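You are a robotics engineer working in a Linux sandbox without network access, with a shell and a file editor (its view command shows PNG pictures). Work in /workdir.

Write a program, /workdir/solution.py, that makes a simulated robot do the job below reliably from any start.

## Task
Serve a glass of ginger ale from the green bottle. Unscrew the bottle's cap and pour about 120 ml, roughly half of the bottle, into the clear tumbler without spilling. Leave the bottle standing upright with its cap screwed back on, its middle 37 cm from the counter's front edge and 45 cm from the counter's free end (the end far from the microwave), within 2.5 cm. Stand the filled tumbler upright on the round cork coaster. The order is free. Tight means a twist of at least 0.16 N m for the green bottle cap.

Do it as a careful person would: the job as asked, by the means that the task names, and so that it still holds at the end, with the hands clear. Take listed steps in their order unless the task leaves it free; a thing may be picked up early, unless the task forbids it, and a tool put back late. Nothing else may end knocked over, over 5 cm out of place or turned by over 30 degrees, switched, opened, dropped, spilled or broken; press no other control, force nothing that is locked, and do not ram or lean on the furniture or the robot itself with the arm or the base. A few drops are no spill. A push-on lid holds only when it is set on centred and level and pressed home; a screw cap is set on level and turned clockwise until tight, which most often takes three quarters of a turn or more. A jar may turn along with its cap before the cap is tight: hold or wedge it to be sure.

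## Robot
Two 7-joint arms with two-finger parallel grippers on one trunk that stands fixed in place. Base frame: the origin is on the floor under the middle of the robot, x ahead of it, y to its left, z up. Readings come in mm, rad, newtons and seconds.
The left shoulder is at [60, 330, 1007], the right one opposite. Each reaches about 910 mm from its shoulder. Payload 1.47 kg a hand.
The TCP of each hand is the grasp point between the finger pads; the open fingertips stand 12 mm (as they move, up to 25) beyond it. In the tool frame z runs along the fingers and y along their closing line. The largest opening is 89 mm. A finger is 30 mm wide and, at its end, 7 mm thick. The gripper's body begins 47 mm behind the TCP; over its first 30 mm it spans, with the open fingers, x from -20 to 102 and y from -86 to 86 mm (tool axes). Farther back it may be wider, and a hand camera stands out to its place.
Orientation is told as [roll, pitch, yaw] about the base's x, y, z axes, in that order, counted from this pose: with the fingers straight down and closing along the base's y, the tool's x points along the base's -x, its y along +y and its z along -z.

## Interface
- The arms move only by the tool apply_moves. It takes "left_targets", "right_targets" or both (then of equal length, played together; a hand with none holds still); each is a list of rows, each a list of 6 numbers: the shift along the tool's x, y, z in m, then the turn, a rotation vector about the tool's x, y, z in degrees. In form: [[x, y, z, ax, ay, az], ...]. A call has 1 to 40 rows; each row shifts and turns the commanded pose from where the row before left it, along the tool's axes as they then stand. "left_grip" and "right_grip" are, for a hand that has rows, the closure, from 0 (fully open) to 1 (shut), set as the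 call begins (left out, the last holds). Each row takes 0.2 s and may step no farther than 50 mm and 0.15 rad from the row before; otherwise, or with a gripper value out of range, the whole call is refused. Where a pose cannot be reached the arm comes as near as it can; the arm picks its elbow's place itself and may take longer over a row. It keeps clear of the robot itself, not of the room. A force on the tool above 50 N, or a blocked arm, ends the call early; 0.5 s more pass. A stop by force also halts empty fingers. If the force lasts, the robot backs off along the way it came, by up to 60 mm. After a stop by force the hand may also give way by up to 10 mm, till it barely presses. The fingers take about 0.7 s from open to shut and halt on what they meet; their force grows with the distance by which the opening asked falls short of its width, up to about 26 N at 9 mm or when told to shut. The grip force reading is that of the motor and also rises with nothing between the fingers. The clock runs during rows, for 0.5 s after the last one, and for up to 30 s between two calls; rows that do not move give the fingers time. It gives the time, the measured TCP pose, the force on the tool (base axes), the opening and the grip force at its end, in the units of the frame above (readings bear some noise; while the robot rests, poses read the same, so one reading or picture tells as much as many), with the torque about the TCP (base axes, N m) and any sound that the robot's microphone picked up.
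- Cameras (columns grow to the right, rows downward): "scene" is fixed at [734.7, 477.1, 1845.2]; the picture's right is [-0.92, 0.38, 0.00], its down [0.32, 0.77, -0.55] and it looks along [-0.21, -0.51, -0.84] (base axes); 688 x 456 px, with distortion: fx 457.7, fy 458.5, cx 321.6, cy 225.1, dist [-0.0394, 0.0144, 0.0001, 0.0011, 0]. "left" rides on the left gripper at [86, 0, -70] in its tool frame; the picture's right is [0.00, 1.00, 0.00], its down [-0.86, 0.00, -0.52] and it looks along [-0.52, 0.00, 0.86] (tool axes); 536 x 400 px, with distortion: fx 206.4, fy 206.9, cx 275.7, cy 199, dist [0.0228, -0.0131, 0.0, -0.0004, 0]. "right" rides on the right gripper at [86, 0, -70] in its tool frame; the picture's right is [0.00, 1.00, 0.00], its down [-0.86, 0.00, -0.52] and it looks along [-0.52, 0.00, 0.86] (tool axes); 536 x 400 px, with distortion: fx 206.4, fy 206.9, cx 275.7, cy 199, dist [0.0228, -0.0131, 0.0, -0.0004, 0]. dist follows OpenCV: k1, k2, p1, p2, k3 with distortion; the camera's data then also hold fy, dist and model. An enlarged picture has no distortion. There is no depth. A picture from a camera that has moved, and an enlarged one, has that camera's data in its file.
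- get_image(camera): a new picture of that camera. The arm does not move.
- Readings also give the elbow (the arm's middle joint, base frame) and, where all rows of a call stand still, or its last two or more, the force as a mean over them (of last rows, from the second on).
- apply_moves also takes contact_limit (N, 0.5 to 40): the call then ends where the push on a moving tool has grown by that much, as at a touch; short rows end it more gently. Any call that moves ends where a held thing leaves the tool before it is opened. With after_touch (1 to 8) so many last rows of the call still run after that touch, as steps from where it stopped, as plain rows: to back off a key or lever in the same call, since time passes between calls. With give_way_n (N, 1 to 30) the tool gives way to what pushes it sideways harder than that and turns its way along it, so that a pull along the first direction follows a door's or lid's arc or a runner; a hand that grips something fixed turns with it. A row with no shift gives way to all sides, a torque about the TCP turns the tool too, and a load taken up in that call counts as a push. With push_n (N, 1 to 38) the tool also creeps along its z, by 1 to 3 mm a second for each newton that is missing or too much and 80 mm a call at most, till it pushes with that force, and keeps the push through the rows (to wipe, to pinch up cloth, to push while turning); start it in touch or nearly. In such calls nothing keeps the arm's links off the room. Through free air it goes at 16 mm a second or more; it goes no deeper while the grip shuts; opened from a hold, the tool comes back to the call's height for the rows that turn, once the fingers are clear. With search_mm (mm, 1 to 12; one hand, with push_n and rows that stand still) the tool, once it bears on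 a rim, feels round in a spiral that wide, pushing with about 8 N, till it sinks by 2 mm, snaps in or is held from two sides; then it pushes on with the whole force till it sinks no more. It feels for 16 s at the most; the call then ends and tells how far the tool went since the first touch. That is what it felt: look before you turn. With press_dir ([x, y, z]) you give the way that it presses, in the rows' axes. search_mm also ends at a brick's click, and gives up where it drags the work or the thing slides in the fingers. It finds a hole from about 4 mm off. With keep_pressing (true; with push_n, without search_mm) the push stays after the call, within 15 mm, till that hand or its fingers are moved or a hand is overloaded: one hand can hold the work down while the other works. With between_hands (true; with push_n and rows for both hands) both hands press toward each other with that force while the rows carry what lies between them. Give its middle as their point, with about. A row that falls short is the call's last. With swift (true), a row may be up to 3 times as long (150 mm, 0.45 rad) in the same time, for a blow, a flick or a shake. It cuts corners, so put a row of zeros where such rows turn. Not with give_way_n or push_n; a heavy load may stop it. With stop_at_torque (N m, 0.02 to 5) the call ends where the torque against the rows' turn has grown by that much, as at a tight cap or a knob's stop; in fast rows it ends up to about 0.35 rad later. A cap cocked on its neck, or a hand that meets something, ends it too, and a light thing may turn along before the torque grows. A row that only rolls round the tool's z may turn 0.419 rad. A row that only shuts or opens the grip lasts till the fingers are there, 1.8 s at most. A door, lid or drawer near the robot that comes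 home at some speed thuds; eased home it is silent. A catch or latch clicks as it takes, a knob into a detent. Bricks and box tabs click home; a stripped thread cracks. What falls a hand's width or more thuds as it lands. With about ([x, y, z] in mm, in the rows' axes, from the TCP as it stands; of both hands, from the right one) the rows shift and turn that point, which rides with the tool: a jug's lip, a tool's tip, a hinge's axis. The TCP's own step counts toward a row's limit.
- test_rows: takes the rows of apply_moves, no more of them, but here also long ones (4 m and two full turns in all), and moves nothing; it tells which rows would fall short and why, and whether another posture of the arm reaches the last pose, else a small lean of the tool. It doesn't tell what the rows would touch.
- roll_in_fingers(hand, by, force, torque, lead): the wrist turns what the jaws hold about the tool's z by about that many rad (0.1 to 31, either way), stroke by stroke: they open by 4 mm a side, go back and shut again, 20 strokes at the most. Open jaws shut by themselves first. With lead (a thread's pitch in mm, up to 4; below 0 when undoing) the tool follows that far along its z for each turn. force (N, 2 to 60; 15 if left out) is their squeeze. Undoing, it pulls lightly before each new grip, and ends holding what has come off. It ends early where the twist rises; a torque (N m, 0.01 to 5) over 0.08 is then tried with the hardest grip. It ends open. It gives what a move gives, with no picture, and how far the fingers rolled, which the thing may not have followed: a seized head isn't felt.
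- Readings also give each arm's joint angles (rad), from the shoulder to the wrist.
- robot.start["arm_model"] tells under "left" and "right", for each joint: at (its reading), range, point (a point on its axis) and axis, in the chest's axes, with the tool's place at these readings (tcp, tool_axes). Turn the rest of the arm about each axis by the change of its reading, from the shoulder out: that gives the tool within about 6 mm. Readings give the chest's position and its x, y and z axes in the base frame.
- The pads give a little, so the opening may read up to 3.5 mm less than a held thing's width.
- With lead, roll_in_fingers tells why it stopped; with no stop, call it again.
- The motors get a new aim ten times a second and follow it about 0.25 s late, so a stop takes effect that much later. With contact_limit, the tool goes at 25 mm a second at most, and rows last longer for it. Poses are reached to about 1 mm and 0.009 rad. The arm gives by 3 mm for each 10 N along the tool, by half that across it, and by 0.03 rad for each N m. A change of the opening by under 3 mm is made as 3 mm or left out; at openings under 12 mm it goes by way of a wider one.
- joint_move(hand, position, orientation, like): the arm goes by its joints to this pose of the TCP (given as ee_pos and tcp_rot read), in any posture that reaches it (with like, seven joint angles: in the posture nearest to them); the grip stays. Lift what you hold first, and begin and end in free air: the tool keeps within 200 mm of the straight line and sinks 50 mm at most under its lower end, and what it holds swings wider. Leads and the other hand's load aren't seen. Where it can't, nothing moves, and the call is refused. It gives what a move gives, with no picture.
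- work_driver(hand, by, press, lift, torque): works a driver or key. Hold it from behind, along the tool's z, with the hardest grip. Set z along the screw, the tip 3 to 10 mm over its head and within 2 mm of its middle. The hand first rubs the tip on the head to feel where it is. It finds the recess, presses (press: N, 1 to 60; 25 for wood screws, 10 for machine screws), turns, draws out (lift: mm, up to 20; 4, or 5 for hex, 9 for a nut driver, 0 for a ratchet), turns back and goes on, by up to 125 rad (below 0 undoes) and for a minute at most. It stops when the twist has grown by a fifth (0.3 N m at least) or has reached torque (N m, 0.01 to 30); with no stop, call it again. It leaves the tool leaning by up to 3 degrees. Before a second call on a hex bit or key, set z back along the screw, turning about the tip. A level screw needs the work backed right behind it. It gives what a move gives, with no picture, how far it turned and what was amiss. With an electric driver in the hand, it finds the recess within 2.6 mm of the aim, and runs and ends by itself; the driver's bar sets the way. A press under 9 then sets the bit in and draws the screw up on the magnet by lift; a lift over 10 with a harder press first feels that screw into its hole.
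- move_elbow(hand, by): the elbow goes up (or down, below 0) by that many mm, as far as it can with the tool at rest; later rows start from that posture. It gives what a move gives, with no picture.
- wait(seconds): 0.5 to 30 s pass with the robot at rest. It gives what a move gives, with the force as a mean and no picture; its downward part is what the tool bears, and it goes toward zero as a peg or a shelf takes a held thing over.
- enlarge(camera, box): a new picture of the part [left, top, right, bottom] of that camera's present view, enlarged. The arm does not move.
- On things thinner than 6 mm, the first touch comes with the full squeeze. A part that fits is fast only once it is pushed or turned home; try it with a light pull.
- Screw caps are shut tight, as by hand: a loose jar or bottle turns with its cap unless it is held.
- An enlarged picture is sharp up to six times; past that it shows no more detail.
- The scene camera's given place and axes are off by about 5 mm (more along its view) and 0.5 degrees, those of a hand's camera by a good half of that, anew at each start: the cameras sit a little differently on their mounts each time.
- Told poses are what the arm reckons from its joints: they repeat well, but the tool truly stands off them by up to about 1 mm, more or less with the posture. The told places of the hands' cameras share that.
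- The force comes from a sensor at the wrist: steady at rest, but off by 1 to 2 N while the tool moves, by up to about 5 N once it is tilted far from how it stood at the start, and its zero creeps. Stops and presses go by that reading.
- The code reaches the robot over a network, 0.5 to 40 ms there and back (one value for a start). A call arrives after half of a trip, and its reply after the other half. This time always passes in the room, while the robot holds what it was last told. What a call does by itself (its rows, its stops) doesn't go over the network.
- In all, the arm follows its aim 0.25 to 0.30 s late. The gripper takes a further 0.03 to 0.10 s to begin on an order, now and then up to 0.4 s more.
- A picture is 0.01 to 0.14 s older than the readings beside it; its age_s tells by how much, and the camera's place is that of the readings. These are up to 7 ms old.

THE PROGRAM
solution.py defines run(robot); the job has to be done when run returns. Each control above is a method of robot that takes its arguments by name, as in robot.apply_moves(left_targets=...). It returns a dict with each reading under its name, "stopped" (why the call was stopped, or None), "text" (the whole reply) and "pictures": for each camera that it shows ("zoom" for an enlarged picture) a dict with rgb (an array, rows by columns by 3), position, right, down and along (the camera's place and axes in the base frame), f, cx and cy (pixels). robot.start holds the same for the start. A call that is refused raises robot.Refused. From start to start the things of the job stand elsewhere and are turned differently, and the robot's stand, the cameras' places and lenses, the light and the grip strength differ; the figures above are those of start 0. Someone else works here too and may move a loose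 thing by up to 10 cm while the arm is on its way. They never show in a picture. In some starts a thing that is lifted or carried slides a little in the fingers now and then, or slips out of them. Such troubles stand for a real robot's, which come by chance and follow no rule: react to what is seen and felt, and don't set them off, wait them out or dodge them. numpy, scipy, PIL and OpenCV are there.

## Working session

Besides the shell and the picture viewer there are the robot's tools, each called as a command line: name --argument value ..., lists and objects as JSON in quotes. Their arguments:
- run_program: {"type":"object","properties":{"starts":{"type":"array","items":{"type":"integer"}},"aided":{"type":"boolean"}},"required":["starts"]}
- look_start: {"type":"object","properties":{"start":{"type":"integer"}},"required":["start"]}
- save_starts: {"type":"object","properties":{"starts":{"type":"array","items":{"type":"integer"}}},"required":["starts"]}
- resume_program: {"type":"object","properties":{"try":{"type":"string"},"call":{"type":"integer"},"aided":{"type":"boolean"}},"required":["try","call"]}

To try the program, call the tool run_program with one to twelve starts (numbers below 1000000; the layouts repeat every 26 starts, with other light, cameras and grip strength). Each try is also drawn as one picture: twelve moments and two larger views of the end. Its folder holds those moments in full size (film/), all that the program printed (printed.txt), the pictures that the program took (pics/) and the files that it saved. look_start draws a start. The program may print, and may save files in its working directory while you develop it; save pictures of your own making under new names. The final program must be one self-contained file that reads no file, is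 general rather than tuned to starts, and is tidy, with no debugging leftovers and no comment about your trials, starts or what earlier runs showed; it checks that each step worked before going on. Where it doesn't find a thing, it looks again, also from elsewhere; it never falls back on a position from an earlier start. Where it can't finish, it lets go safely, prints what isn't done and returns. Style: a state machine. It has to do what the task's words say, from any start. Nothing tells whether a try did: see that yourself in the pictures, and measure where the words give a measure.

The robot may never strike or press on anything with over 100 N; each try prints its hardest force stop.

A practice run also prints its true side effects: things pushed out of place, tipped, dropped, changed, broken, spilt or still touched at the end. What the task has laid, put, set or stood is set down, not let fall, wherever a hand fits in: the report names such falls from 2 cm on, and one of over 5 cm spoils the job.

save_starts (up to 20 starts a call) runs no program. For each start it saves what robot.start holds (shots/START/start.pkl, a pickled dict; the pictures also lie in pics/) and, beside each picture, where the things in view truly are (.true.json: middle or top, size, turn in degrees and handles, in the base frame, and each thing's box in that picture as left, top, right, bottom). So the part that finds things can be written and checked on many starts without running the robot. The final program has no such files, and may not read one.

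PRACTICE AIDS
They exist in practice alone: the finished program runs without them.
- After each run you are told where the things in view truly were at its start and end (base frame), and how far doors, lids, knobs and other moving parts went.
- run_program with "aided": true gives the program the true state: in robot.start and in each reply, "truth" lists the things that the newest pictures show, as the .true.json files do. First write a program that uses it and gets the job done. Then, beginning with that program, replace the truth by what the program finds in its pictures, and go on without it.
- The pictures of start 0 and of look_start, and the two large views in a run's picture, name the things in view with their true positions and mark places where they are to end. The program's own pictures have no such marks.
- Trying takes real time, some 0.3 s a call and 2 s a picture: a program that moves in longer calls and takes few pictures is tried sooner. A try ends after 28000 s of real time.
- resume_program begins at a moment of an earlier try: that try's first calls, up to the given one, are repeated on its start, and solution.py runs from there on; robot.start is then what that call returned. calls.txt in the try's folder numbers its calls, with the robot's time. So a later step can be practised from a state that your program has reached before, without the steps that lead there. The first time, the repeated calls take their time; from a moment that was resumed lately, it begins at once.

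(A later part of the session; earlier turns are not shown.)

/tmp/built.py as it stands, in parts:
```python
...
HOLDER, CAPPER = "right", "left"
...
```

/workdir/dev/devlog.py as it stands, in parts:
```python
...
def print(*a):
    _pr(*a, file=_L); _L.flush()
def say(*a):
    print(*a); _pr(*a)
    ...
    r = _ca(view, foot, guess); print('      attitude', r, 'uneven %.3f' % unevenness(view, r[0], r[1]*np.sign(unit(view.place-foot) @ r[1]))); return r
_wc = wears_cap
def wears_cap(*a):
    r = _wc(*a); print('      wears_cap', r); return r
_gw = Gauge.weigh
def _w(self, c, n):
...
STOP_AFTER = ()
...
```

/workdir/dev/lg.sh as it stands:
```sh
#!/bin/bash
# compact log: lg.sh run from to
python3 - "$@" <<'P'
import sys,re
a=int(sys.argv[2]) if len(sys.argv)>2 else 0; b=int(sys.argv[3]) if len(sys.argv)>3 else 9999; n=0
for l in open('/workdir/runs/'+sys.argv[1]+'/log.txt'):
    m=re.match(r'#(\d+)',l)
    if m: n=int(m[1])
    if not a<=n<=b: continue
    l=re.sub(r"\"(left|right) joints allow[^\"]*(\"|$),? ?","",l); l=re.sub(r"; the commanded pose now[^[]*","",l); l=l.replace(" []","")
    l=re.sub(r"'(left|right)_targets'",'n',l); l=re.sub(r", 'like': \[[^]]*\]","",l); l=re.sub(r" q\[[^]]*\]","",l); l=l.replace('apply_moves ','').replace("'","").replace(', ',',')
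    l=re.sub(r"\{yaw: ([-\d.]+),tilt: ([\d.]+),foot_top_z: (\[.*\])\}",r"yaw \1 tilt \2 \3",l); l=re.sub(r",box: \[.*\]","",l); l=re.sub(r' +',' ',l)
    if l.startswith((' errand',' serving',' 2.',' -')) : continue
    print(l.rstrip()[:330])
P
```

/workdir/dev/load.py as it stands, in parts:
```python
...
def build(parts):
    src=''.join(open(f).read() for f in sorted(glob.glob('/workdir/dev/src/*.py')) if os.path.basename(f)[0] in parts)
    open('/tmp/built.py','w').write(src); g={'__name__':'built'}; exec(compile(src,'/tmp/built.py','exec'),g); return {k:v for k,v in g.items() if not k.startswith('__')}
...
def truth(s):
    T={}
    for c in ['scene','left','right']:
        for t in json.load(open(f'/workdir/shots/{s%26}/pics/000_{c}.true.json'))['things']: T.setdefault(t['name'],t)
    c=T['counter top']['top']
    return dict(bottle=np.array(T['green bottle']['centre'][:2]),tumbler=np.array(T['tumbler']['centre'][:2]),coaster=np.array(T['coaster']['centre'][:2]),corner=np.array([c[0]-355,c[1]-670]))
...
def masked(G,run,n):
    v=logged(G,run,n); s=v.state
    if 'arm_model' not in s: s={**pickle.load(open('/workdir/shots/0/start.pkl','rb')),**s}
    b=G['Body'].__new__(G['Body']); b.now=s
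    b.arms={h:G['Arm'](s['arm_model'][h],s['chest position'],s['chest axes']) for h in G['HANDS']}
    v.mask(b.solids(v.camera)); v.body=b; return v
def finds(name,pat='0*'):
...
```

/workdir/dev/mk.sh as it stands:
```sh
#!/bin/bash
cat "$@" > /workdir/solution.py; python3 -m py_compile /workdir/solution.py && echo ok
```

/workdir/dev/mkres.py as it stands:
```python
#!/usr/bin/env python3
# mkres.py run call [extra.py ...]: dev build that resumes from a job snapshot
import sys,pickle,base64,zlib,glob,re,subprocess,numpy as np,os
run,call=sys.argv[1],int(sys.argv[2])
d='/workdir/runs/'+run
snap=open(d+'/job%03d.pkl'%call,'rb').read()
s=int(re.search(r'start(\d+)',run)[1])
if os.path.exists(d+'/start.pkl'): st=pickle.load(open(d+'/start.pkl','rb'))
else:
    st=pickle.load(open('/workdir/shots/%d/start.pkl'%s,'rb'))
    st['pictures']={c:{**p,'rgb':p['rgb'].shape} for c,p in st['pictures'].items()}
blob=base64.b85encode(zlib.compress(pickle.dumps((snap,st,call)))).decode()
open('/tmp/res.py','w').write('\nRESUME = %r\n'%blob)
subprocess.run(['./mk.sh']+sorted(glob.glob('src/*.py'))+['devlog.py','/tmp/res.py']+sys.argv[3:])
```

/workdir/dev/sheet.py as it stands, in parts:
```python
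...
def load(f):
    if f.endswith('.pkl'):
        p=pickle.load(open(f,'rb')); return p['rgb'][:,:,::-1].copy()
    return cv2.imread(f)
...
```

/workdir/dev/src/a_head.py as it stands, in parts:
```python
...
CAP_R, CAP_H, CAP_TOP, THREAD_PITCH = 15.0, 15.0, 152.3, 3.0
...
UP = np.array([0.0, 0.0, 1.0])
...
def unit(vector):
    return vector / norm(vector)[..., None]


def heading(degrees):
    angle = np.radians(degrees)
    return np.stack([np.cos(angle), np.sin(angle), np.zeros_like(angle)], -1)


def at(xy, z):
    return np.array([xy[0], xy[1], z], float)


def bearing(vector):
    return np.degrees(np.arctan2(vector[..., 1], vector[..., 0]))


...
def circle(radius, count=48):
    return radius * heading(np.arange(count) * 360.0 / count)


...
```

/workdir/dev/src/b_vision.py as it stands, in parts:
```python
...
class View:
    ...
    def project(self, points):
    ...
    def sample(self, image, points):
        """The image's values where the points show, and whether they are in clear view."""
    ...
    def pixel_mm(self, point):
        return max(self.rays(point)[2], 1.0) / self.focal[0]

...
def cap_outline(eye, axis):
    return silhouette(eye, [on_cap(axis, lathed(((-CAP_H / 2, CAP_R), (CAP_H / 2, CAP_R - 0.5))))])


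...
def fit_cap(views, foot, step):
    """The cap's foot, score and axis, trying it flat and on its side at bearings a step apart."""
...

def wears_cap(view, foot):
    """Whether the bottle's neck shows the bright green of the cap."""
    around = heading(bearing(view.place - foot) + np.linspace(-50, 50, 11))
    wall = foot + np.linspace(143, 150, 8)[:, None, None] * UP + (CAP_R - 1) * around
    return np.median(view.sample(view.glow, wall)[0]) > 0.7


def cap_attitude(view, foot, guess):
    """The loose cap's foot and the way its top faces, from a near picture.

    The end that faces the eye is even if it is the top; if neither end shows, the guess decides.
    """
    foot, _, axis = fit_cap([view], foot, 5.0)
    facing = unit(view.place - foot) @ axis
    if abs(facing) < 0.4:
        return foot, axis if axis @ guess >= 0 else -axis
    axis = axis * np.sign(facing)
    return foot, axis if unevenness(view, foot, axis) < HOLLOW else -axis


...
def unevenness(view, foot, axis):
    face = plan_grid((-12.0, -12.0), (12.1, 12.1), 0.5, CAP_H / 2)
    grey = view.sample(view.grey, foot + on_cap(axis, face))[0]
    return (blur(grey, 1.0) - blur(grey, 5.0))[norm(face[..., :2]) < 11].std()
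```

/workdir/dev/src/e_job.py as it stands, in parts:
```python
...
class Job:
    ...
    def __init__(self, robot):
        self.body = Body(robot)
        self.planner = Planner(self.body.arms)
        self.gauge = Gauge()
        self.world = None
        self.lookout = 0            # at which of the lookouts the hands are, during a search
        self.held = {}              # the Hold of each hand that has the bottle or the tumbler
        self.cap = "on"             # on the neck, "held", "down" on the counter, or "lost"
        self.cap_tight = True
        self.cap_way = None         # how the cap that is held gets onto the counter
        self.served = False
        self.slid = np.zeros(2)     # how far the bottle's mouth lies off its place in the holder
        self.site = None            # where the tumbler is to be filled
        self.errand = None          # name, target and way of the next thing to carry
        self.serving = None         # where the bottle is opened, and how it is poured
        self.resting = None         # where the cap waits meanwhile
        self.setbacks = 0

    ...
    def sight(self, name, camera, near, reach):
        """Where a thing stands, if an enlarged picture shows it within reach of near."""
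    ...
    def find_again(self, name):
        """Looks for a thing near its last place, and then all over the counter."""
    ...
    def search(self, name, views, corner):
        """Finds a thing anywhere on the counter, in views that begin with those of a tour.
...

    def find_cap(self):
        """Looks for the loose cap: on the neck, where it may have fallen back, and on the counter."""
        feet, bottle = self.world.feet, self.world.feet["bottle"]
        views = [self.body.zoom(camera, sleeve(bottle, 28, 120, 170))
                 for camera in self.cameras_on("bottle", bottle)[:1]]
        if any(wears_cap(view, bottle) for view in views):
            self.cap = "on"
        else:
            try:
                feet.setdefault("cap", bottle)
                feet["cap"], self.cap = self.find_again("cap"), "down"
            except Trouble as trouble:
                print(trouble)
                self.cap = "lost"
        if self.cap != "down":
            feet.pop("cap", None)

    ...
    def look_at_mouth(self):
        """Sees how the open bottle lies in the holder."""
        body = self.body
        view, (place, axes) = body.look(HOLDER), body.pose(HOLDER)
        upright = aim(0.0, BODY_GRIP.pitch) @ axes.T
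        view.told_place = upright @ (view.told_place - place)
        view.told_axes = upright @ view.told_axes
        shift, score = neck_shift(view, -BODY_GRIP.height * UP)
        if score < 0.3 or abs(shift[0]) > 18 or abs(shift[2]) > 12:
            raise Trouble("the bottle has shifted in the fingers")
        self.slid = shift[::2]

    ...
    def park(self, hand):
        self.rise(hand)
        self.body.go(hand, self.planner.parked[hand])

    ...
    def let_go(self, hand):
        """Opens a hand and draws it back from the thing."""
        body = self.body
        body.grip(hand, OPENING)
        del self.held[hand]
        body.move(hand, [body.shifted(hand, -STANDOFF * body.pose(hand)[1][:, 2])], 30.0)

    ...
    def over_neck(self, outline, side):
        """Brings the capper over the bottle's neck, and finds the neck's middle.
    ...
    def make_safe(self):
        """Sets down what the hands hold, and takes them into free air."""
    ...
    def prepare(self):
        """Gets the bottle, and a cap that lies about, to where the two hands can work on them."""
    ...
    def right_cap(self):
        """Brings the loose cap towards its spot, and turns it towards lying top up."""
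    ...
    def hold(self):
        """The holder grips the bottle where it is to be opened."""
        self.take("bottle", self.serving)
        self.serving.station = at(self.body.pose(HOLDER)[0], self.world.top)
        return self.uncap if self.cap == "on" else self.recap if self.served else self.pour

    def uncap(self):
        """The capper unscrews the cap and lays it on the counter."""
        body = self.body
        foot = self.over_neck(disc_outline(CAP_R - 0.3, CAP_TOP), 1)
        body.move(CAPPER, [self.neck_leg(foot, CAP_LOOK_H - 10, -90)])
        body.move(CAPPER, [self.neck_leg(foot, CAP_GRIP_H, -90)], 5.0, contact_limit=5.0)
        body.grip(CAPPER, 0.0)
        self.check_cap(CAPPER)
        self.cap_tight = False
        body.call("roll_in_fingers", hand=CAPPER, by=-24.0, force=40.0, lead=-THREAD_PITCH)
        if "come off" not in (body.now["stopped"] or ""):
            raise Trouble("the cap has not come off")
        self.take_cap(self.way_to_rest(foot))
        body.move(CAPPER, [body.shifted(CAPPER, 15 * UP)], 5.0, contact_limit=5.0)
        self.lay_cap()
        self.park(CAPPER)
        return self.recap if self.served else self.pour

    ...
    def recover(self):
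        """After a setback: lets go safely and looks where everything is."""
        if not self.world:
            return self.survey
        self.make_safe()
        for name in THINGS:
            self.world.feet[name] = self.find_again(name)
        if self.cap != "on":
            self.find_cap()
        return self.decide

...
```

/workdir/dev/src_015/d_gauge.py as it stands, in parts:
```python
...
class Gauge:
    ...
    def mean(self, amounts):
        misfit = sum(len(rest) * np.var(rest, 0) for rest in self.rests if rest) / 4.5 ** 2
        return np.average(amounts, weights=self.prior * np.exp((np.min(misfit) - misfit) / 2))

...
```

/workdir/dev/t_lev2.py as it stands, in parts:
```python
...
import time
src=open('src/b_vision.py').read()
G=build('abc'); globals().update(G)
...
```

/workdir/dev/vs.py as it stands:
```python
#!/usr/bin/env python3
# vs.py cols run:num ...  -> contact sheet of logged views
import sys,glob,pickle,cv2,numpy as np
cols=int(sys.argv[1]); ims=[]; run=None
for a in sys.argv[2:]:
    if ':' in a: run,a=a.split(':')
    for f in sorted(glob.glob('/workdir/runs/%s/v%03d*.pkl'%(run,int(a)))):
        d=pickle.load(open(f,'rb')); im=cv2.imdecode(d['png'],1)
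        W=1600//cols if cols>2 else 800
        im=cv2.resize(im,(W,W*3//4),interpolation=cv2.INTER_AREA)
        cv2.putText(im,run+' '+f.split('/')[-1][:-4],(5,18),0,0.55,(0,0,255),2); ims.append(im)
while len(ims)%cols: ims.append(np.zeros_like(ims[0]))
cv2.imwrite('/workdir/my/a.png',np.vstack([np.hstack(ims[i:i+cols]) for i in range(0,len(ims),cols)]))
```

```bash
cd /workdir/dev; cat > t_wear.py <<'P'
from load import *
import re
globals().update(build('abcd')); G=globals()
rows=[]
for run,n,fits in finds('bottle','01[45]*'):
    try: v=masked(G,run,n)
    except IndexError: continue
    T=v.truth
    cap=[k for k in T if 'cap' in k]
    foot=np.array(fits[0][0]); 
    if fits[0][1]<1: continue
    # state of cap from log
    L=open('/workdir/runs/%s/log.txt'%run).read()
    on=True
    for m in re.finditer(r'#(\d+) [^\n]*roll_in_fingers[^\n]*?\'by\': (-?)',L):
        if int(m[1])<n: on=not m[2]
    around=heading(bearing(v.place-foot)+np.linspace(-50,50,11))
    wall=foot+np.linspace(143,150,8)[:,None,None]*UP+(CAP_R-1)*around
    g,seen=v.sample(v.glow,wall)
    px=v.project(wall); ins=((px>0)&(px<v.rgb.shape[1::-1])).all(-1).mean()
    if seen.mean()>0.8: rows.append((on,v.camera,round(float(np.median(g)),2),run,n,round(float(np.degrees(np.arcsin(unit(v.place-foot-150*UP)[2]))))))
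for on in (True,False):
  for c in ('left','right','scene'):
    r=sorted([x for x in rows if x[0]==on and x[1]==c],key=lambda x:x[2]); print(on,c,len(r),[x[2:] for x in r[:4]],'...',[x[2:] for x in r[-4:]])
P
python3 t_wear.py; ./lg.sh 015_start11 120 150 | cut -c1-200;  ./lg.sh 015_start1 84 100 | cut -c1-200
```

```text
True left 1 [(1.19, '015_start9', 147, 59)] ... [(1.19, '015_start9', 147, 59)]
True right 176 [(0.72, '014_start5', 49, 73), (0.82, '014_start0', 45, 3), (0.85, '014_start0', 150, 3), (0.85, '014_start5', 75, 1)] ... [(1.58, '015_start6', 234, 63), (1.62, '015_start6', 59, 55), (1.62, '015_start6', 236, 56), (1.7, '015_start3', 142, 53)]
True scene 23 [(0.95, '015_start1', 22, 52), (1.17, '015_start7', 22, 48), (1.19, '015_start7', 174, 45), (1.21, '015_start2', 191, 60)] ... [(1.59, '015_start14', 174, 51), (1.61, '015_start3', 171, 56), (1.64, '015_start6', 258, 60), (1.85, '015_start12', 172, 46)]
False left 1 [(0.4, '015_start11', 133, 83)] ... [(0.4, '015_start11', 133, 83)]
False right 140 [(0.38, '015_start6', 139, 4), (0.41, '015_start2', 116, 49), (0.42, '015_start2', 112, 49), (0.44, '014_start4', 156, 1)] ... [(0.84, '015_start1', 154, 49), (0.84, '015_start1', 205, 49), (0.95, '015_start11', 324, 3), (0.97, '015_start11', 308, 3)]
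False scene 0 [] ... []
#120 t=260.2 (9s) {n: 10,contact_limit: 3.5} | r p[520.9,180.7,985.2] w53.1 F[-0.7,0.5,0.8] T[-0.06,-0.05,-0.08] STOP stopped in row 10 (right hand): the force on the tool changed by as much as was as
 truth green bottle [ 522. 182. 1000.] yaw 12.0 tilt 0 [925.0,1074.0]
#121 t=261.2 (3s) wait {seconds: 0.5} | l p[349.9,520.2,1215.5] w30.1 F[0.1,-0.03,-0.11] T[0.03,-0.01,-0.01] | r p[520.9,180.7,985.2] w53.1 F[-0.82,0.53,0.77] T[-0.06,-0.05,-0.1]
#122 t=262.1 (4s) {n: 1,right_grip: 0.19} | r p[520.9,180.7,985.1] w72.3 F[-1.09,0.27,0.61] T[-0.11,-0.02,-0.1]
 truth green bottle [521. 181. 999.] yaw 12.0 tilt 0 [925.0,1074.0]
#123 t=262.1 (3s) enlarge {camera: right}
 find bottle 1 [([522.2,179.3,924.0],1.69),([521.5,176.8,924.0],1.61)]
#124 t=263.1 (4s) {n: 1,contact_limit: 4.0} | r p[521.5,179.5,985.1] w72.3 F[-1.5,0.4,1.1] T[-0.16,0.0,-0.15]
#125 t=264.1 (4s) wait {seconds: 0.5} | l p[350.0,520.2,1215.5] w30.1 F[0.11,-0.02,-0.1] T[-0.01,0.02,0.0] | r p[521.7,179.2,985.0] w72.3 F[-1.24,0.29,0.8] T[-0.12,-0.01,-0.11]
#126 t=265.6 (6s) {n: 1,right_grip: 1.0} | r p[522.3,179.8,985.1] w53.1 F[-1.13,0.47,1.04] T[-0.15,-0.02,-0.1]
 truth green bottle [ 523. 182. 1000.] yaw 12.0 tilt 0 [925.0,1074.0]
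===== recap
#127 t=268.9 (13s) {n: 19} | l p[479.4,263.7,1173.5] w0.0 F[0.1,0.1,-0.4] T[-0.02,0.01,-0.01] STOP stopped in row 14 (left hand): the held thing left the tool; the commanded pose is now the measured o
 truth green bottle [523. 181. 999.] yaw 12.0 tilt 0 [925.0,1074.0]
 truth green bottle cap [469. 289. 933.] yaw -134.0 tilt 1 [925.0,941.0]
 !! #127 recap TROUBLE the left hand was stopped on its way
recap: the left hand was stopped on its way
===== recover
#128 t=269.9 (4s) {n: 3,contact_limit: 3.5} | r p[522.2,179.7,985.1] w53.1 F[-0.9,0.6,0.8] T[-0.12,-0.02,-0.08] STOP stopped in row 3 (right hand): the force on the tool changed by as much as was aske
 truth green bottle cap [463. 293. 932.] yaw -134.0 tilt 0 [925.0,940.0]
#129 t=270.9 (3s) wait {seconds: 0.5} | l p[479.4,263.7,1173.5] w0.0 F[-0.04,-0.13,0.09] T[0.02,-0.03,-0.01] | r p[522.2,179.7,985.1] w53.1 F[-0.94,0.58,1.07] T[-0.12,-0.02,-0.09]
#130 t=272.1 (7s) {n: 1,right_grip: 0.0} | r p[522.2,179.7,985.0] w89.0 F[-0.93,0.47,0.81] T[-0.13,-0.01,-0.08]
#131 t=273.3 (4s) {n: 3} | r p[497.3,104.8,991.0] w89.0 F[-0.9,0.3,0.9] T[-0.14,0.01,-0.07]
#132 t=274.6 (5s) {n: 4} | r p[498.7,102.7,1150.5] w89.0 F[-0.7,0.3,0.6] T[-0.1,-0.02,-0.05]
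#133 t=274.6 (2s) enlarge {camera: left}
 find bottle 1 [([520.9,185.5,924.0],1.14),([522.7,181.2,924.0],1.11)]
#134 t=274.6 (3s) enlarge {camera: left}
 find coaster 1 [([646.8,218.3,924.0],1.78)]
#135 t=274.6 (2s) enlarge {camera: left}
 find tumbler 1 [([648.2,217.7,930.0],2.41),([648.2,217.7,930.0],2.41),([647.0,234.3,930.0],0.42),([621.7,222.0,930.0],0.36)]
===== decide
===== hold
#136 t=281.1 (21s) joint_move {hand: left} | l p[349.7,519.9,1214.5] w0.0 F[-0.2,-0.3,0.2] T[0.04,-0.04,0.0]
#137 t=282.0 (4s) joint_move {hand: right} | r p[497.9,109.6,1148.5] w89.0 F[-1.1,0.2,0.6] T[-0.08,-0.02,-0.11]
#138 t=282.0 (2s) enlarge {camera: right}
 find bottle 1 [([524.6,180.1,924.0],1.6),([524.5,180.1,924.0],1.6)]
#139 t=284.3 (9s) {n: 4} | r p[501.7,104.1,993.2] w89.0 F[-0.6,0.0,1.0] T[-0.15,0.0,-0.03]
#140 t=284.3 (2s) enlarge {camera: right}
 find bottle 1 [([523.9,180.6,924.0],1.85)]
#141 t=289.1 (18s) {n: 9,contact_limit: 4.0} | r p[524.4,179.3,984.2] w89.0 F[-0.9,0.0,0.9] T[-0.13,-0.01,-0.06]
#142 t=289.1 (3s) enlarge {camera: right}
 find bottle 1 [([523.7,179.1,924.0],1.75),([522.8,177.5,924.0],1.49)]
#143 t=290.3 (4s) wait {seconds: 0.5} | l p[350.1,519.9,1215.0] w0.0 F[-0.02,-0.2,0.22] T[0.02,0.0,0.0] | r p[524.3,179.5,984.2] w89.0 F[-0.97,-0.09,0.92] T[-0.13,-0.01,-0.05]
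#144 t=292.0 (6s) {n: 1,right_grip: 1.0} | r p[524.2,179.6,984.5] w53.1 F[-1.2,-0.21,1.18] T[-0.15,-0.02,-0.09]
 truth green bottle [ 525. 181. 1000.] yaw 10.0 tilt 0 [925.0,1074.0]
===== recap
 !! #144 recap TROUBLE the cap is not between the fingers
recap: the cap is not between the fingers
===== recover
#145 t=293.1 (4s) {n: 3,contact_limit: 3.5} | r p[524.2,179.6,984.5] w53.1 F[-1.2,0.0,1.3] T[-0.14,-0.03,-0.1] STOP stopped in row 3 (right hand): the force on the tool changed by as much as was asked
#146 t=294.1 (3s) wait {seconds: 0.5} | l p[350.1,519.9,1215.0] w0.0 F[-0.07,-0.25,0.19] T[0.03,0.01,0.0] | r p[524.2,179.6,984.5] w53.1 F[-1.23,0.06,1.32] T[-0.16,-0.02,-0.09]
#147 t=295.2 (5s) {n: 1,right_grip: 0.0} | r p[524.2,179.6,984.5] w89.0 F[-1.24,-0.1,1.13] T[-0.17,0.0,-0.11]
 truth green bottle [524. 181. 999.] yaw 10.0 tilt 0 [925.0,1074.0]
#148 t=296.4 (5s) {n: 3} | r p[499.4,103.8,990.9] w89.0 F[-1.0,-0.7,0.8] T[-0.09,-0.02,-0.04]
#149 t=297.7 (6s) {n: 4} | r p[500.3,102.8,1149.8] w89.0 F[-0.8,-0.2,1.6] T[-0.22,0.02,-0.04]
#150 t=297.7 (2s) enlarge {camera: right}
 find bottle 1 [([526.1,180.0,924.0],1.6)]
#84 t=211.6 (4s) {n: 1} | l p[463.2,124.7,1148.7] w30.0 F[0.0,-0.2,-0.2] T[0.02,-0.01,-0.01] [hardest press of base,trunk or arm so far: 56 N,stops so far: 2]
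 truth green bottle cap [ 463. 124. 1132.] yaw 99.0 tilt 0 [1124.0,1139.0]
#85 t=213.9 (10s) joint_move {hand: left} | l p[448.5,342.9,1205.5] w0.0 F[-1.2,4.4,1.5] T[-0.42,-0.16,-0.01] STOP stopped (left hand): the held thing left the tool; the commanded pose is now the meas
 truth green bottle [ 462. 125. 1000.] yaw 37.0 tilt 0 [925.0,1074.0]
 truth green bottle cap [457. 311. 944.] yaw -103.0 tilt 92 [924.0,965.0]
 !! #85 uncap TROUBLE the left arm has not reached its posture
uncap: the left arm has not reached its posture
===== recover
#86 t=214.8 (4s) {n: 2,contact_limit: 3.5} | r p[464.1,124.4,983.8] w52.8 F[-0.4,0.5,-0.2] T[-0.09,0.11,-0.14] STOP stopped in row 2 (right hand): the force on the tool changed by as much as was asked
 truth green bottle [ 463. 124. 1000.] yaw 37.0 tilt 0 [925.0,1074.0]
 truth green bottle cap [515. 554. 940.] yaw 76.0 tilt 90 [925.0,956.0]
#87 t=215.9 (4s) wait {seconds: 0.5} | l p[449.5,336.3,1204.6] w0.0 F[-0.16,0.03,0.15] T[-0.03,-0.02,0.0] | r p[464.1,124.4,983.8] w52.8 F[-0.4,0.42,-0.11] T[-0.09,0.11,-0.12] [hardest press of base,t
#88 t=217.0 (6s) {n: 1,right_grip: 0.0} | r p[464.1,124.4,983.8] w88.8 F[-0.42,0.22,-0.23] T[-0.08,0.09,-0.13] [hardest press of base,trunk or arm so far: 56 N,stops so far: 2]
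#89 t=218.2 (6s) {n: 3} | r p[440.6,48.0,990.3] w88.8 F[-0.8,0.1,-0.4] T[-0.06,0.08,-0.16] [hardest press of base,trunk or arm so far: 56 N,stops so far: 2]
#90 t=219.5 (6s) {n: 4} | r p[440.7,47.7,1150.0] w88.8 F[-0.3,0.0,-0.4] T[-0.05,0.06,-0.13] [hardest press of base,trunk or arm so far: 56 N,stops so far: 2]
#91 t=219.5 (3s) enlarge {camera: right}
 find bottle 1 [([465.0,123.9,923.9],1.32)]
#92 t=219.5 (2s) enlarge {camera: left}
 find coaster 1 [([467.5,243.9,923.9],1.86)]
#93 t=219.5 (2s) enlarge {camera: left}
 find tumbler 1 [([610.8,122.6,923.0],1.42),([610.8,122.6,923.0],1.42),([588.0,104.3,923.0],0.34),([636.4,122.6,923.0],0.3)]
===== decide
===== hold
#94 t=224.0 (17s) joint_move {hand: left} | l p[349.8,520.4,1215.4] w0.0 F[0.1,0.2,-0.1] T[-0.02,0.02,-0.01] [hardest press of base,trunk or arm so far: 56 N,stops so far: 2]
#95 t=224.8 (4s) joint_move {hand: right} | r p[441.8,47.6,1148.1] w88.8 F[-0.4,0.2,-0.3] T[-0.06,0.08,-0.13] [hardest press of base,trunk or arm so far: 56 N,stops so far: 2]
#96 t=224.8 (2s) enlarge {camera: right}
 find bottle 1 [([464.9,124.0,923.9],1.35)]
#97 t=226.3 (7s) {n: 4} | r p[441.1,47.9,992.6] w88.8 F[-0.2,-0.1,-0.3] T[-0.08,0.09,-0.1] [hardest press of base,trunk or arm so far: 56 N,stops so far: 2]
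#98 t=226.3 (2s) enlarge {camera: right}
 find bottle 1 [([465.5,124.0,923.9],1.55)]
#99 t=230.2 (17s) {n: 9,contact_limit: 4.0} | r p[466.2,123.5,984.6] w88.8 F[-0.4,0.2,-0.3] T[-0.06,0.08,-0.13] [hardest press of base,trunk or arm so far: 56 N,stops so far: 2]
#100 t=230.2 (3s) enlarge {camera: right}
 find bottle 1 [([464.8,122.0,923.9],1.67),([463.3,119.3,923.9],1.47)]
```

```bash
cd /workdir/dev; python3 - <<'P'
s=open('t_wear.py').read()
s=s.replace("np.linspace(143,150,8)","np.arange(126.,151)").replace("g,seen=v.sample(v.glow,wall)","g,seen=v.sample(v.glow,wall); g=np.median(g,1); g=np.median(g[-9:])/g.max()")
s=s.replace("for c in ('left','right','scene'):\n    r=sorted([x for x in rows if x[0]==on and x[1]==c]","for c in ('low','high'):\n    r=sorted([x for x in rows if x[0]==on and (x[-1]>30)==(c=='high')]")
open('t_wear.py','w').write(s)
P
python3 t_wear.py
```

```text
True low 112 [(0.66, '015_start14', 72, 2), (0.68, '015_start9', 72, 3), (0.69, '015_start14', 144, 2), (0.69, '015_start3', 149, 4)] ... [(0.99, '015_start3', 41, 5), (0.99, '015_start3', 43, 4), (0.99, '015_start8', 20, 0), (0.99, '015_start9', 50, 1)]
True high 88 [(0.57, '015_start8', 40, 49), (0.59, '015_start2', 66, 49), (0.6, '014_start5', 150, 48), (0.61, '014_start4', 54, 49)] ... [(0.98, '014_start0', 37, 85), (0.98, '014_start5', 49, 73), (0.98, '015_start8', 150, 86), (1.0, '014_start0', 15, 85)]
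False low 79 [(0.33, '015_start11', 191, 3), (0.33, '015_start11', 242, 3), (0.38, '015_start11', 174, 3), (0.39, '015_start11', 225, 3)] ... [(0.68, '015_start2', 118, 3), (0.7, '015_start7', 125, 3), (0.73, '015_start11', 308, 3), (0.74, '015_start11', 324, 3)]
False high 62 [(0.33, '015_start2', 112, 49), (0.35, '015_start2', 116, 49), (0.38, '015_start1', 91, 49), (0.38, '015_start1', 96, 49)] ... [(0.58, '015_start1', 154, 49), (0.6, '015_start1', 171, 49), (0.61, '015_start1', 149, 49), (0.8, '015_start11', 133, 83)]/workdir/dev/t_wear.py:19: RuntimeWarning: invalid value encountered in scalar divide
  g,seen=v.sample(v.glow,wall); g=np.median(g,1); g=np.median(g[-9:])/g.max()
```

```bash
cd /workdir/dev; cat > ed.py <<'P'
import re
class Ed:
    def __init__(s,f): s.f=f; s.s=open(f).read()
    def rep(s,a,b):
        assert s.s.count(a)==1,(s.s.count(a),a); s.s=s.s.replace(a,b); return s
    def method(s,name,new):
        m=re.search(r'    def %s\(self.*?(?=\n    def |\n    @|\n    # ----|\n\n(def|class|[A-Z_]+ =) ?|\Z)'%name,s.s,re.S); assert m,name
        s.s=s.s[:m.start()]+new.lstrip('\n')+s.s[m.end():]; return s
    def func(s,name,new):
        m=re.search(r'^def %s\(.*?(?=\n\n[^\s]|\Z)'%name,s.s,re.S|re.M); assert m,name
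        s.s=s.s[:m.start()]+new.lstrip('\n')+s.s[m.end()+(0 if new else 2):]; return s
    def save(s): open(s.f,'w').write(s.s)
P
python3 - <<'P'
from ed import Ed
e=Ed('src/b_vision.py'); i=e.s.index('def wears_cap'); j=e.s.index('def cap_attitude'); e.s=e.s[:i]+e.s[j:]; e.save()
e=Ed('src/e_job.py')
e.method('find_cap','''
    def find_cap(self):
        """Looks for the loose cap.  If it is not on the counter, it may be back on the neck."""
        feet = self.world.feet
        try:
            feet.setdefault("cap", feet["bottle"])
            feet["cap"], self.cap = self.find_again("cap"), "down"
        except Trouble as trouble:
            print(trouble)
            del feet["cap"]
            self.cap_misses += 1
            self.cap = "on" if self.cap_misses < 2 else "lost"
''')
e.rep('''        self.cap = "on"             # on the neck, "held", "down" on the counter, or "lost"
''','''        self.cap = "on"             # "on" the neck, "held", "down", "missing", or "lost" for good
        self.cap_misses = 0
''')
e.rep('''            self.cap = "lost"
            self.world.feet["cap"] = at(''','''            self.cap = "missing"
            self.world.feet["cap"] = at(''')
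e.rep('''        if self.cap != "on":
            self.find_cap()''','''        if self.cap in ("down", "missing"):
            self.find_cap()''')
e.rep('''        body = self.body
        foot = self.over_neck(disc_outline''','''        body = self.body
        self.cap = "on" if self.cap_tight else "missing"
        foot = self.over_neck(disc_outline''')
e.rep('''        self.cap_tight = False
        body.call''','''        self.cap, self.cap_tight = "on", False
        body.call''')
e.save()
e=Ed('devlog.py'); e.rep('''_wc = wears_cap
def wears_cap(*a):
    r = _wc(*a); print('      wears_cap', r); return r
''',''); e.save()
P
./mk.sh src/*.py devlog.py; ls /workdir/runs/015_start14/job*; ls /workdir/runs/014_start0/job*; cat x3.py
```

```text
ok
/workdir/runs/015_start14/job011.pkl
/workdir/runs/015_start14/job039.pkl
/workdir/runs/015_start14/job067.pkl
/workdir/runs/015_start14/job076.pkl
/workdir/runs/015_start14/job087.pkl
/workdir/runs/015_start14/job116.pkl
/workdir/runs/015_start14/job128.pkl
/workdir/runs/015_start14/job145.pkl
/workdir/runs/014_start0/job012.pkl
/workdir/runs/014_start0/job037.pkl
/workdir/runs/014_start0/job047.pkl
/workdir/runs/014_start0/job058.pkl
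/workdir/runs/014_start0/job086.pkl
/workdir/runs/014_start0/job096.pkl
/workdir/runs/014_start0/job113.pkl
/workdir/runs/014_start0/job143.pkl

def experiment(j, n):
    b, w, plan = j.body, j.world, j.serving
    H = HOLDER
    foot = w.feet['bottle']
    b.call('wait', seconds=0.5)
    lifted = carry_legs("bottle", BODY_GRIP, [(foot, plan.first)])[:1]
    j.carry(H, lifted)
    b.call('wait', seconds=0.5)
    for legs in ([pour_leg(w.feet['tumbler'], plan.yaw, 0)], lifted, [pour_leg(w.feet['tumbler'], plan.yaw, 0)]):
        for k in range(3):
            stop = b.play(H, b.rows(H, legs, 28, 0.1), contact_limit=1.8)
            r = b.call('wait', seconds=0.5); b.look(H)
            say(stop, r['right_ee_pos'], r['right_mean force'], r['right_width'], _TR['green bottle'])
            if not stop: break
```

```bash
cd /workdir/dev; python3 - <<'P'
import pickle
for c in (37,47,58): print(c,pickle.load(open('/workdir/runs/014_start0/job%03d.pkl'%c,'rb'))[0])
P
cat > x4.py <<'P'

def experiment(j, n):
    global STOP_AFTER, cap_attitude
    b, w = j.body, j.world
    w.cap_axis = UP
    s = j.prepare(); say(s.__name__)
    j.hold()
    try: j.uncap()
    except Trouble as e: say('T', e); j.make_safe()
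    j.let_go(HOLDER) if HOLDER in j.held else None
    j.park(HOLDER); j.park(CAPPER)
    def far():
        c = _TR['green bottle cap']; foot = at(c, w.top)
        for cam in ('scene', 'left'):
            for reach in (25, 120):
                say('far', cam, reach, j.sight('cap', cam, foot + (6, -8, 0), reach), c)
    far()
    real = cap_attitude
    true = [UP]
    def fake(view, foot, guess):
        r = real(view, foot, guess); say('att', r, 'true', true[0], _TR['green bottle cap']); return r[0], guess
    cap_attitude = fake
    # pretend that it lies the other way up, so that righting turns it over
    w.cap_axis = -UP
    for k in range(4):
        if k == 2: w.cap_axis = -w.cap_axis
        try: j.right_cap()
        except Trouble as e:
            say('T', e); break
        say('axis now', w.cap_axis)
        j.park('left'); j.park('right'); far()
P
./mkres.py 014_start0 47 x4.py
```

```text
37 hold
47 uncap
58 pour
ok
```

```bash
cd /workdir/dev; ./mkres.py 014_start0 37 x4.py
```

```text
ok
```

resume_program --try "014_start0" --call 37 --aided true

```text
start 0: the program ran to its end; ended at 222 s after 44 calls; force stops 0; side effects: none; picture: runs/016_start0/film.png
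truly, at the start (base frame, mm): green bottle middle [699.0, -309.0, 999.0], turned -24.0 degrees; tumbler middle [545.0, -47.0, 971.0], turned 110.0 degrees; counter top top [685.0, -30.0, 925.0], turned 0.0 degrees; coaster middle [438.0, 301.0, 928.0], turned -22.0 degrees
truly, at the end (base frame, mm): green bottle middle [429.0, 180.0, 999.0], turned 28.0 degrees; tumbler middle [545.0, -47.0, 971.0], turned 110.0 degrees; counter top top [685.0, -30.0, 925.0], turned 0.0 degrees; coaster middle [438.0, 301.0, 928.0], turned -22.0 degrees; green bottle cap middle [534.0, 285.0, 932.0], turned 23.0 degrees; pill bottle middle [850.0, 238.0, 986.0], turned 0.0 degrees; pill bottle cap middle [850.0, 238.0, 1044.0], turned 0.0 degrees
truly, parts that move: second counter drawer slides from 0 (shut) to 400 (open) mm: 0 at the start, 0 to 0 on the way, 0 at the end; top counter drawer slides from 0 (shut) to 400 (open) mm: 0 at the start, 0 to 0 on the way, 0 at the end
hold
far scene 25 [533.29 287.29 923.47] [534. 285. 932.]
far scene 120 [532.88 287.   923.47] [534. 285. 932.]
far left 25 [533.66 283.79 923.47] [534. 285. 932.]
far left 120 [531.56 290.15 923.47] [534. 285. 932.]
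T the cap does not show where it stood
end t=222 real=617 calls=81 setbacks=0 ['the pour (0 ml are in the tumbler)', 'the cap is not tight on the bottle', 'the bottle is not at its place', 'the tumbler is not on the coaster']
```

```bash
cd /workdir/dev; ./lg.sh 016_start0 50 90 | cut -c1-260; ls /workdir/runs/016_start0/v*
```

```text
#50 t=115.0 (2s) enlarge {camera: left}
 neck [-0.45 -4.47 0. ] 0.35
#51 t=117.3 (6s) {n: 8} | l p[431.2,183.7,1133.6] w46.4 F[0.4,-0.4,0.1] T[0.06,0.05,-0.01]
#52 t=117.3 (2s) enlarge {camera: left}
 neck [-0.67 -0.75 0. ] 0.48
 neck at [429.79 180.7 923. ]
#53 t=118.2 (2s) {n: 1} | l p[429.0,180.8,1123.2] w46.0 F[-0.1,-0.4,0.0] T[0.06,-0.02,0.0]
#54 t=120.4 (4s) {n: 8,contact_limit: 5.0} | l p[430.3,180.6,1088.3] w46.0 F[0.0,-0.2,0.4] T[0.03,0.0,0.0]
#55 t=121.3 (2s) {n: 1,left_grip: 1.0} | l p[430.1,180.6,1088.4] w30.4 F[-0.47,-0.01,0.63] T[0.07,0.07,0.01]
#56 t=180.8 (169s) roll_in_fingers {hand: left,by: -24.0,force: 40.0,lead: -3.0} | l p[430.1,179.1,1099.9] w30.4 F[0.1,-0.2,0.1] T[0.03,0.0,-0.01] STOP it has come off its thread and is still held [fingers rolled: -13.806,strokes: 6,stopped: it has come off it
 truth green bottle cap [ 429. 179. 1081.] yaw 100.0 tilt 0 [1074.0,1089.0]
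#57 t=182.2 (5s) {n: 4,contact_limit: 5.0} | l p[429.6,179.3,1114.6] w30.4 F[-0.1,-0.5,-0.1] T[0.06,-0.02,-0.01]
 truth green bottle cap [ 429. 179. 1096.] yaw 100.0 tilt 0 [1088.0,1104.0]
#58 t=190.8 (25s) {n: 40} | l p[533.3,284.8,1019.8] w30.0 F[0.0,-0.2,0.0] T[0.02,0.01,-0.02]
 truth green bottle cap [ 533. 285. 1002.] yaw 23.0 tilt 0 [995.0,1010.0]
#59 t=192.2 (6s) {n: 4} | l p[533.9,284.6,963.6] w30.0 F[0.1,-0.3,-0.1] T[0.05,0.01,-0.01]
 truth green bottle cap [534. 285. 946.] yaw 23.0 tilt 0 [938.0,954.0]
#60 t=194.2 (5s) {n: 7,contact_limit: 2.5} | l p[533.9,284.5,950.6] w30.0 F[-0.2,-0.4,0.6] T[0.06,0.0,-0.02] STOP stopped in row 7 (left hand): the force on the tool changed by as much as was asked["stopped in row 7 (left hand): the force on the tool changed b
 truth green bottle cap [534. 285. 933.] yaw 23.0 tilt 0 [925.0,940.0]
#61 t=195.2 (2s) {n: 1,left_grip: 0.48} | l p[533.9,284.5,950.5] w46.4 F[0.13,-0.33,0.16] T[0.04,0.04,-0.02]
#62 t=196.4 (3s) {n: 3} | l p[533.7,284.8,1000.2] w46.4 F[0.0,-0.5,-0.2] T[0.08,0.01,-0.02]
#63 t=196.4 (1s) enlarge {camera: left}
 find cap 1 [([536.4,288.2,923.5],1.08)]
#64 t=196.4 (2s) enlarge {camera: left}
 attitude (array([533.81,284.24,923.47]),array([0.,0.,1.])) uneven 0.008
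#65 t=199.3 (7s) {n: 4} | l p[533.2,285.0,1148.0] w46.4 F[0.3,-0.4,-0.1] T[0.06,0.03,-0.02]
#66 t=200.4 (3s) {n: 1,left_grip: 0.0} | l p[532.9,284.4,1148.4] w88.8 F[0.04,-0.27,0.07] T[0.05,0.02,-0.02]
#67 t=202.4 (6s) joint_move {hand: left} | l p[349.8,520.5,1214.8] w88.8 F[-0.2,-0.4,0.2] T[0.07,-0.04,-0.01]
#68 t=203.6 (5s) {n: 1,right_grip: 0.0} | r p[430.6,183.2,982.9] w88.8 F[-0.37,1.2,1.28] T[-0.25,0.04,-0.03]
#69 t=204.9 (3s) {n: 3} | r p[415.3,104.9,990.2] w88.8 F[-0.3,1.8,0.9] T[-0.2,0.02,-0.05]
#70 t=206.3 (4s) {n: 4} | r p[414.8,105.1,1149.3] w88.8 F[0.0,1.4,0.7] T[-0.17,0.03,-0.01]
#71 t=209.7 (9s) joint_move {hand: right} | r p[349.9,-520.5,1215.3] w88.8 F[0.4,0.0,-0.2] T[-0.02,0.07,0.03]
#72 t=210.5 (3s) joint_move {hand: left} | l p[350.2,520.4,1215.0] w88.8 F[0.0,-0.2,0.0] T[0.02,0.0,-0.01]
#73 t=210.5 (2s) enlarge {camera: scene}
 find cap 1 [([533.3,287.3,923.5],1.04),([546.9,233.9,923.5],0.0)]
far scene 25 [533.29 287.29 923.47] [534. 285. 932.]
#74 t=210.5 (3s) enlarge {camera: scene}
 find cap 1 [([532.9,287.0,923.5],1.01),([401.9,138.9,923.5],0.0),([405.9,138.9,923.5],0.0)]
far scene 120 [532.88 287. 923.47] [534. 285. 932.]
#75 t=210.5 (2s) enlarge {camera: left}
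 find cap 1 [([533.7,283.8,923.5],1.32)]
far left 25 [533.66 283.79 923.47] [534. 285. 932.]
#76 t=210.5 (2s) enlarge {camera: left}
 find cap 1 [([531.6,290.1,923.5],1.45),([631.9,282.9,923.5],0.0),([641.9,138.9,923.5],0.0)]
far left 120 [531.56 290.15 923.47] [534. 285. 932.]
===== right_cap
#77 t=217.3 (13s) joint_move {hand: right} | r p[349.9,-520.1,1215.4] w88.8 F[0.4,-0.1,-0.1] T[0.0,0.07,0.03]
#78 t=220.6 (11s) joint_move {hand: left} | l p[533.8,300.1,1150.8] w88.8 F[-1.3,1.1,1.1] T[0.04,-0.1,0.14]
#79 t=222.1 (5s) {n: 4,left_grip: 0.48} | l p[533.4,300.0,999.5] w46.0 F[-1.2,0.9,1.3] T[0.11,-0.1,0.14]
#80 t=222.1 (1s) enlarge {camera: left}
 find cap 1 [([532.0,285.0,923.5],0.99)]
#81 t=222.1 (2s) enlarge {camera: left}
 find cap 1 [([534.9,285.4,923.5],0.95),([451.7,182.6,923.5],0.0),([635.7,146.1,923.5],0.0)]
 !! #81 right_cap TROUBLE the cap does not show where it stood
T the cap does not show where it stood
/workdir/runs/016_start0/v037_left.pkl
/workdir/runs/016_start0/v037_right.pkl
/workdir/runs/016_start0/v037_scene.pkl
/workdir/runs/016_start0/v041_right.pkl
/workdir/runs/016_start0/v043_right.pkl
/workdir/runs/016_start0/v044_right.pkl
/workdir/runs/016_start0/v046_right.pkl
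/workdir/runs/016_start0/v050_left.pkl
/workdir/runs/016_start0/v052_left.pkl
/workdir/runs/016_start0/v063_left.pkl
/workdir/runs/016_start0/v064_left.pkl
/workdir/runs/016_start0/v073_scene.pkl
/workdir/runs/016_start0/v074_scene.pkl
/workdir/runs/016_start0/v075_left.pkl
/workdir/runs/016_start0/v076_left.pkl
/workdir/runs/016_start0/v080_left.pkl
/workdir/runs/016_start0/v081_left.pkl
```

```bash
cd /workdir/dev; ./vs.py 4 016_start0:52 63 64 73 75 76 80 81
```

```text
(no output)
```

View /workdir/my/a.png

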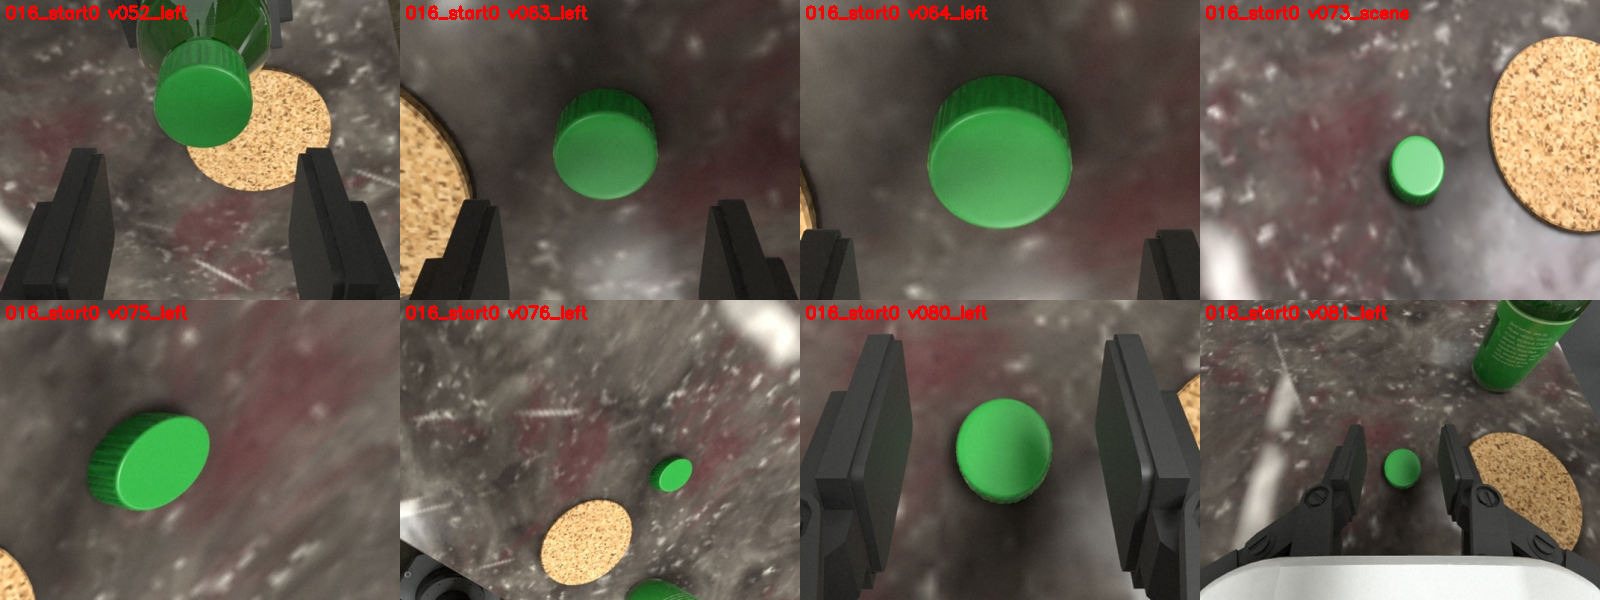

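```bash
cd /workdir/dev; cat > t_cap.py <<'P'
from load import *
globals().update(build('abcd')); G=globals()
ims=[]; run=None
for a in sys.argv[1:]:
    if ':' in a: run,a=a.split(':')
    v=masked(G,run,int(a)); c=v.truth['green bottle cap']; z=923.5 if '016' in run else 925.
    t=time.time(); foot,score,axis=fit_cap([v],at(c,z)+(3,-4,0),15.0); t=time.time()-t
    u=unevenness(v,foot,axis*np.sign(unit(v.place-foot)@axis))
    print(run,a,c,foot,'%.2f'%score,axis,'%.1fs'%t,'facing %.2f uneven %.3f'%(unit(v.place-foot)@axis,u), 'px %.2f'%v.pixel_mm(foot))
    im=np.ascontiguousarray(v.rgb[:,:,::-1]); p,n=cap_outline(v.place-foot,axis)
    px=v.project(foot+p)
    for q in px: cv2.circle(im,(int(q[0]),int(q[1])),1,(0,0,255),-1)
    m=px.mean(0).astype(int); r=int(30/v.pixel_mm(foot))
    im=cv2.getRectSubPix(im,(2*r,2*r),tuple(map(float,m))); im=cv2.resize(im,(266,266)); cv2.putText(im,a+' %.2f'%score,(3,14),0,0.5,(0,255,255),1); ims.append(im)
while len(ims)%6: ims.append(ims[0]*0)
cv2.imwrite('/workdir/my/a.png',np.vstack([np.hstack(ims[i:i+6]) for i in range(0,len(ims),6)]))
P
python3 t_cap.py 016_start0:63 64 73 74 75 76 80 81
```

```text
016_start0 63 [534. 285. 932.] [536.44 288.15 923.5 ] 0.48 [0.26 0.97 0.  ] 0.3s facing 0.48 uneven 0.086 px 0.24
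016_start0 64 [534. 285. 932.] [533.79 284.14 923.5 ] 0.50 [0. 0. 1.] 0.3s facing 0.86 uneven 0.008 px 0.17
016_start0 73 [534. 285. 932.] [533.09 287.21 923.5 ] 0.44 [0. 0. 1.] 0.3s facing 0.96 uneven 0.010 px 0.34
016_start0 74 [534. 285. 932.] [532.66 287.   923.5 ] 0.43 [0. 0. 1.] 0.3s facing 0.96 uneven 0.013 px 0.64
016_start0 75 [534. 285. 932.] [531.35 290.38 923.5 ] 0.60 [-0.26  0.97  0.  ] 0.2s facing 0.62 uneven 0.111 px 0.28
016_start0 76 [534. 285. 932.] [531.77 290.   923.5 ] 0.59 [-0.5   0.87  0.  ] 0.2s facing 0.62 uneven 0.110 px 0.79
016_start0 80 [534. 285. 932.] [531.94 285.15 923.5 ] 0.44 [0. 0. 1.] 0.3s facing 0.98 uneven 0.023 px 0.26
016_start0 81 [534. 285. 932.] [535.12 285.29 923.5 ] 0.41 [0. 0. 1.] 0.2s facing 0.98 uneven 0.021 px 0.67
```

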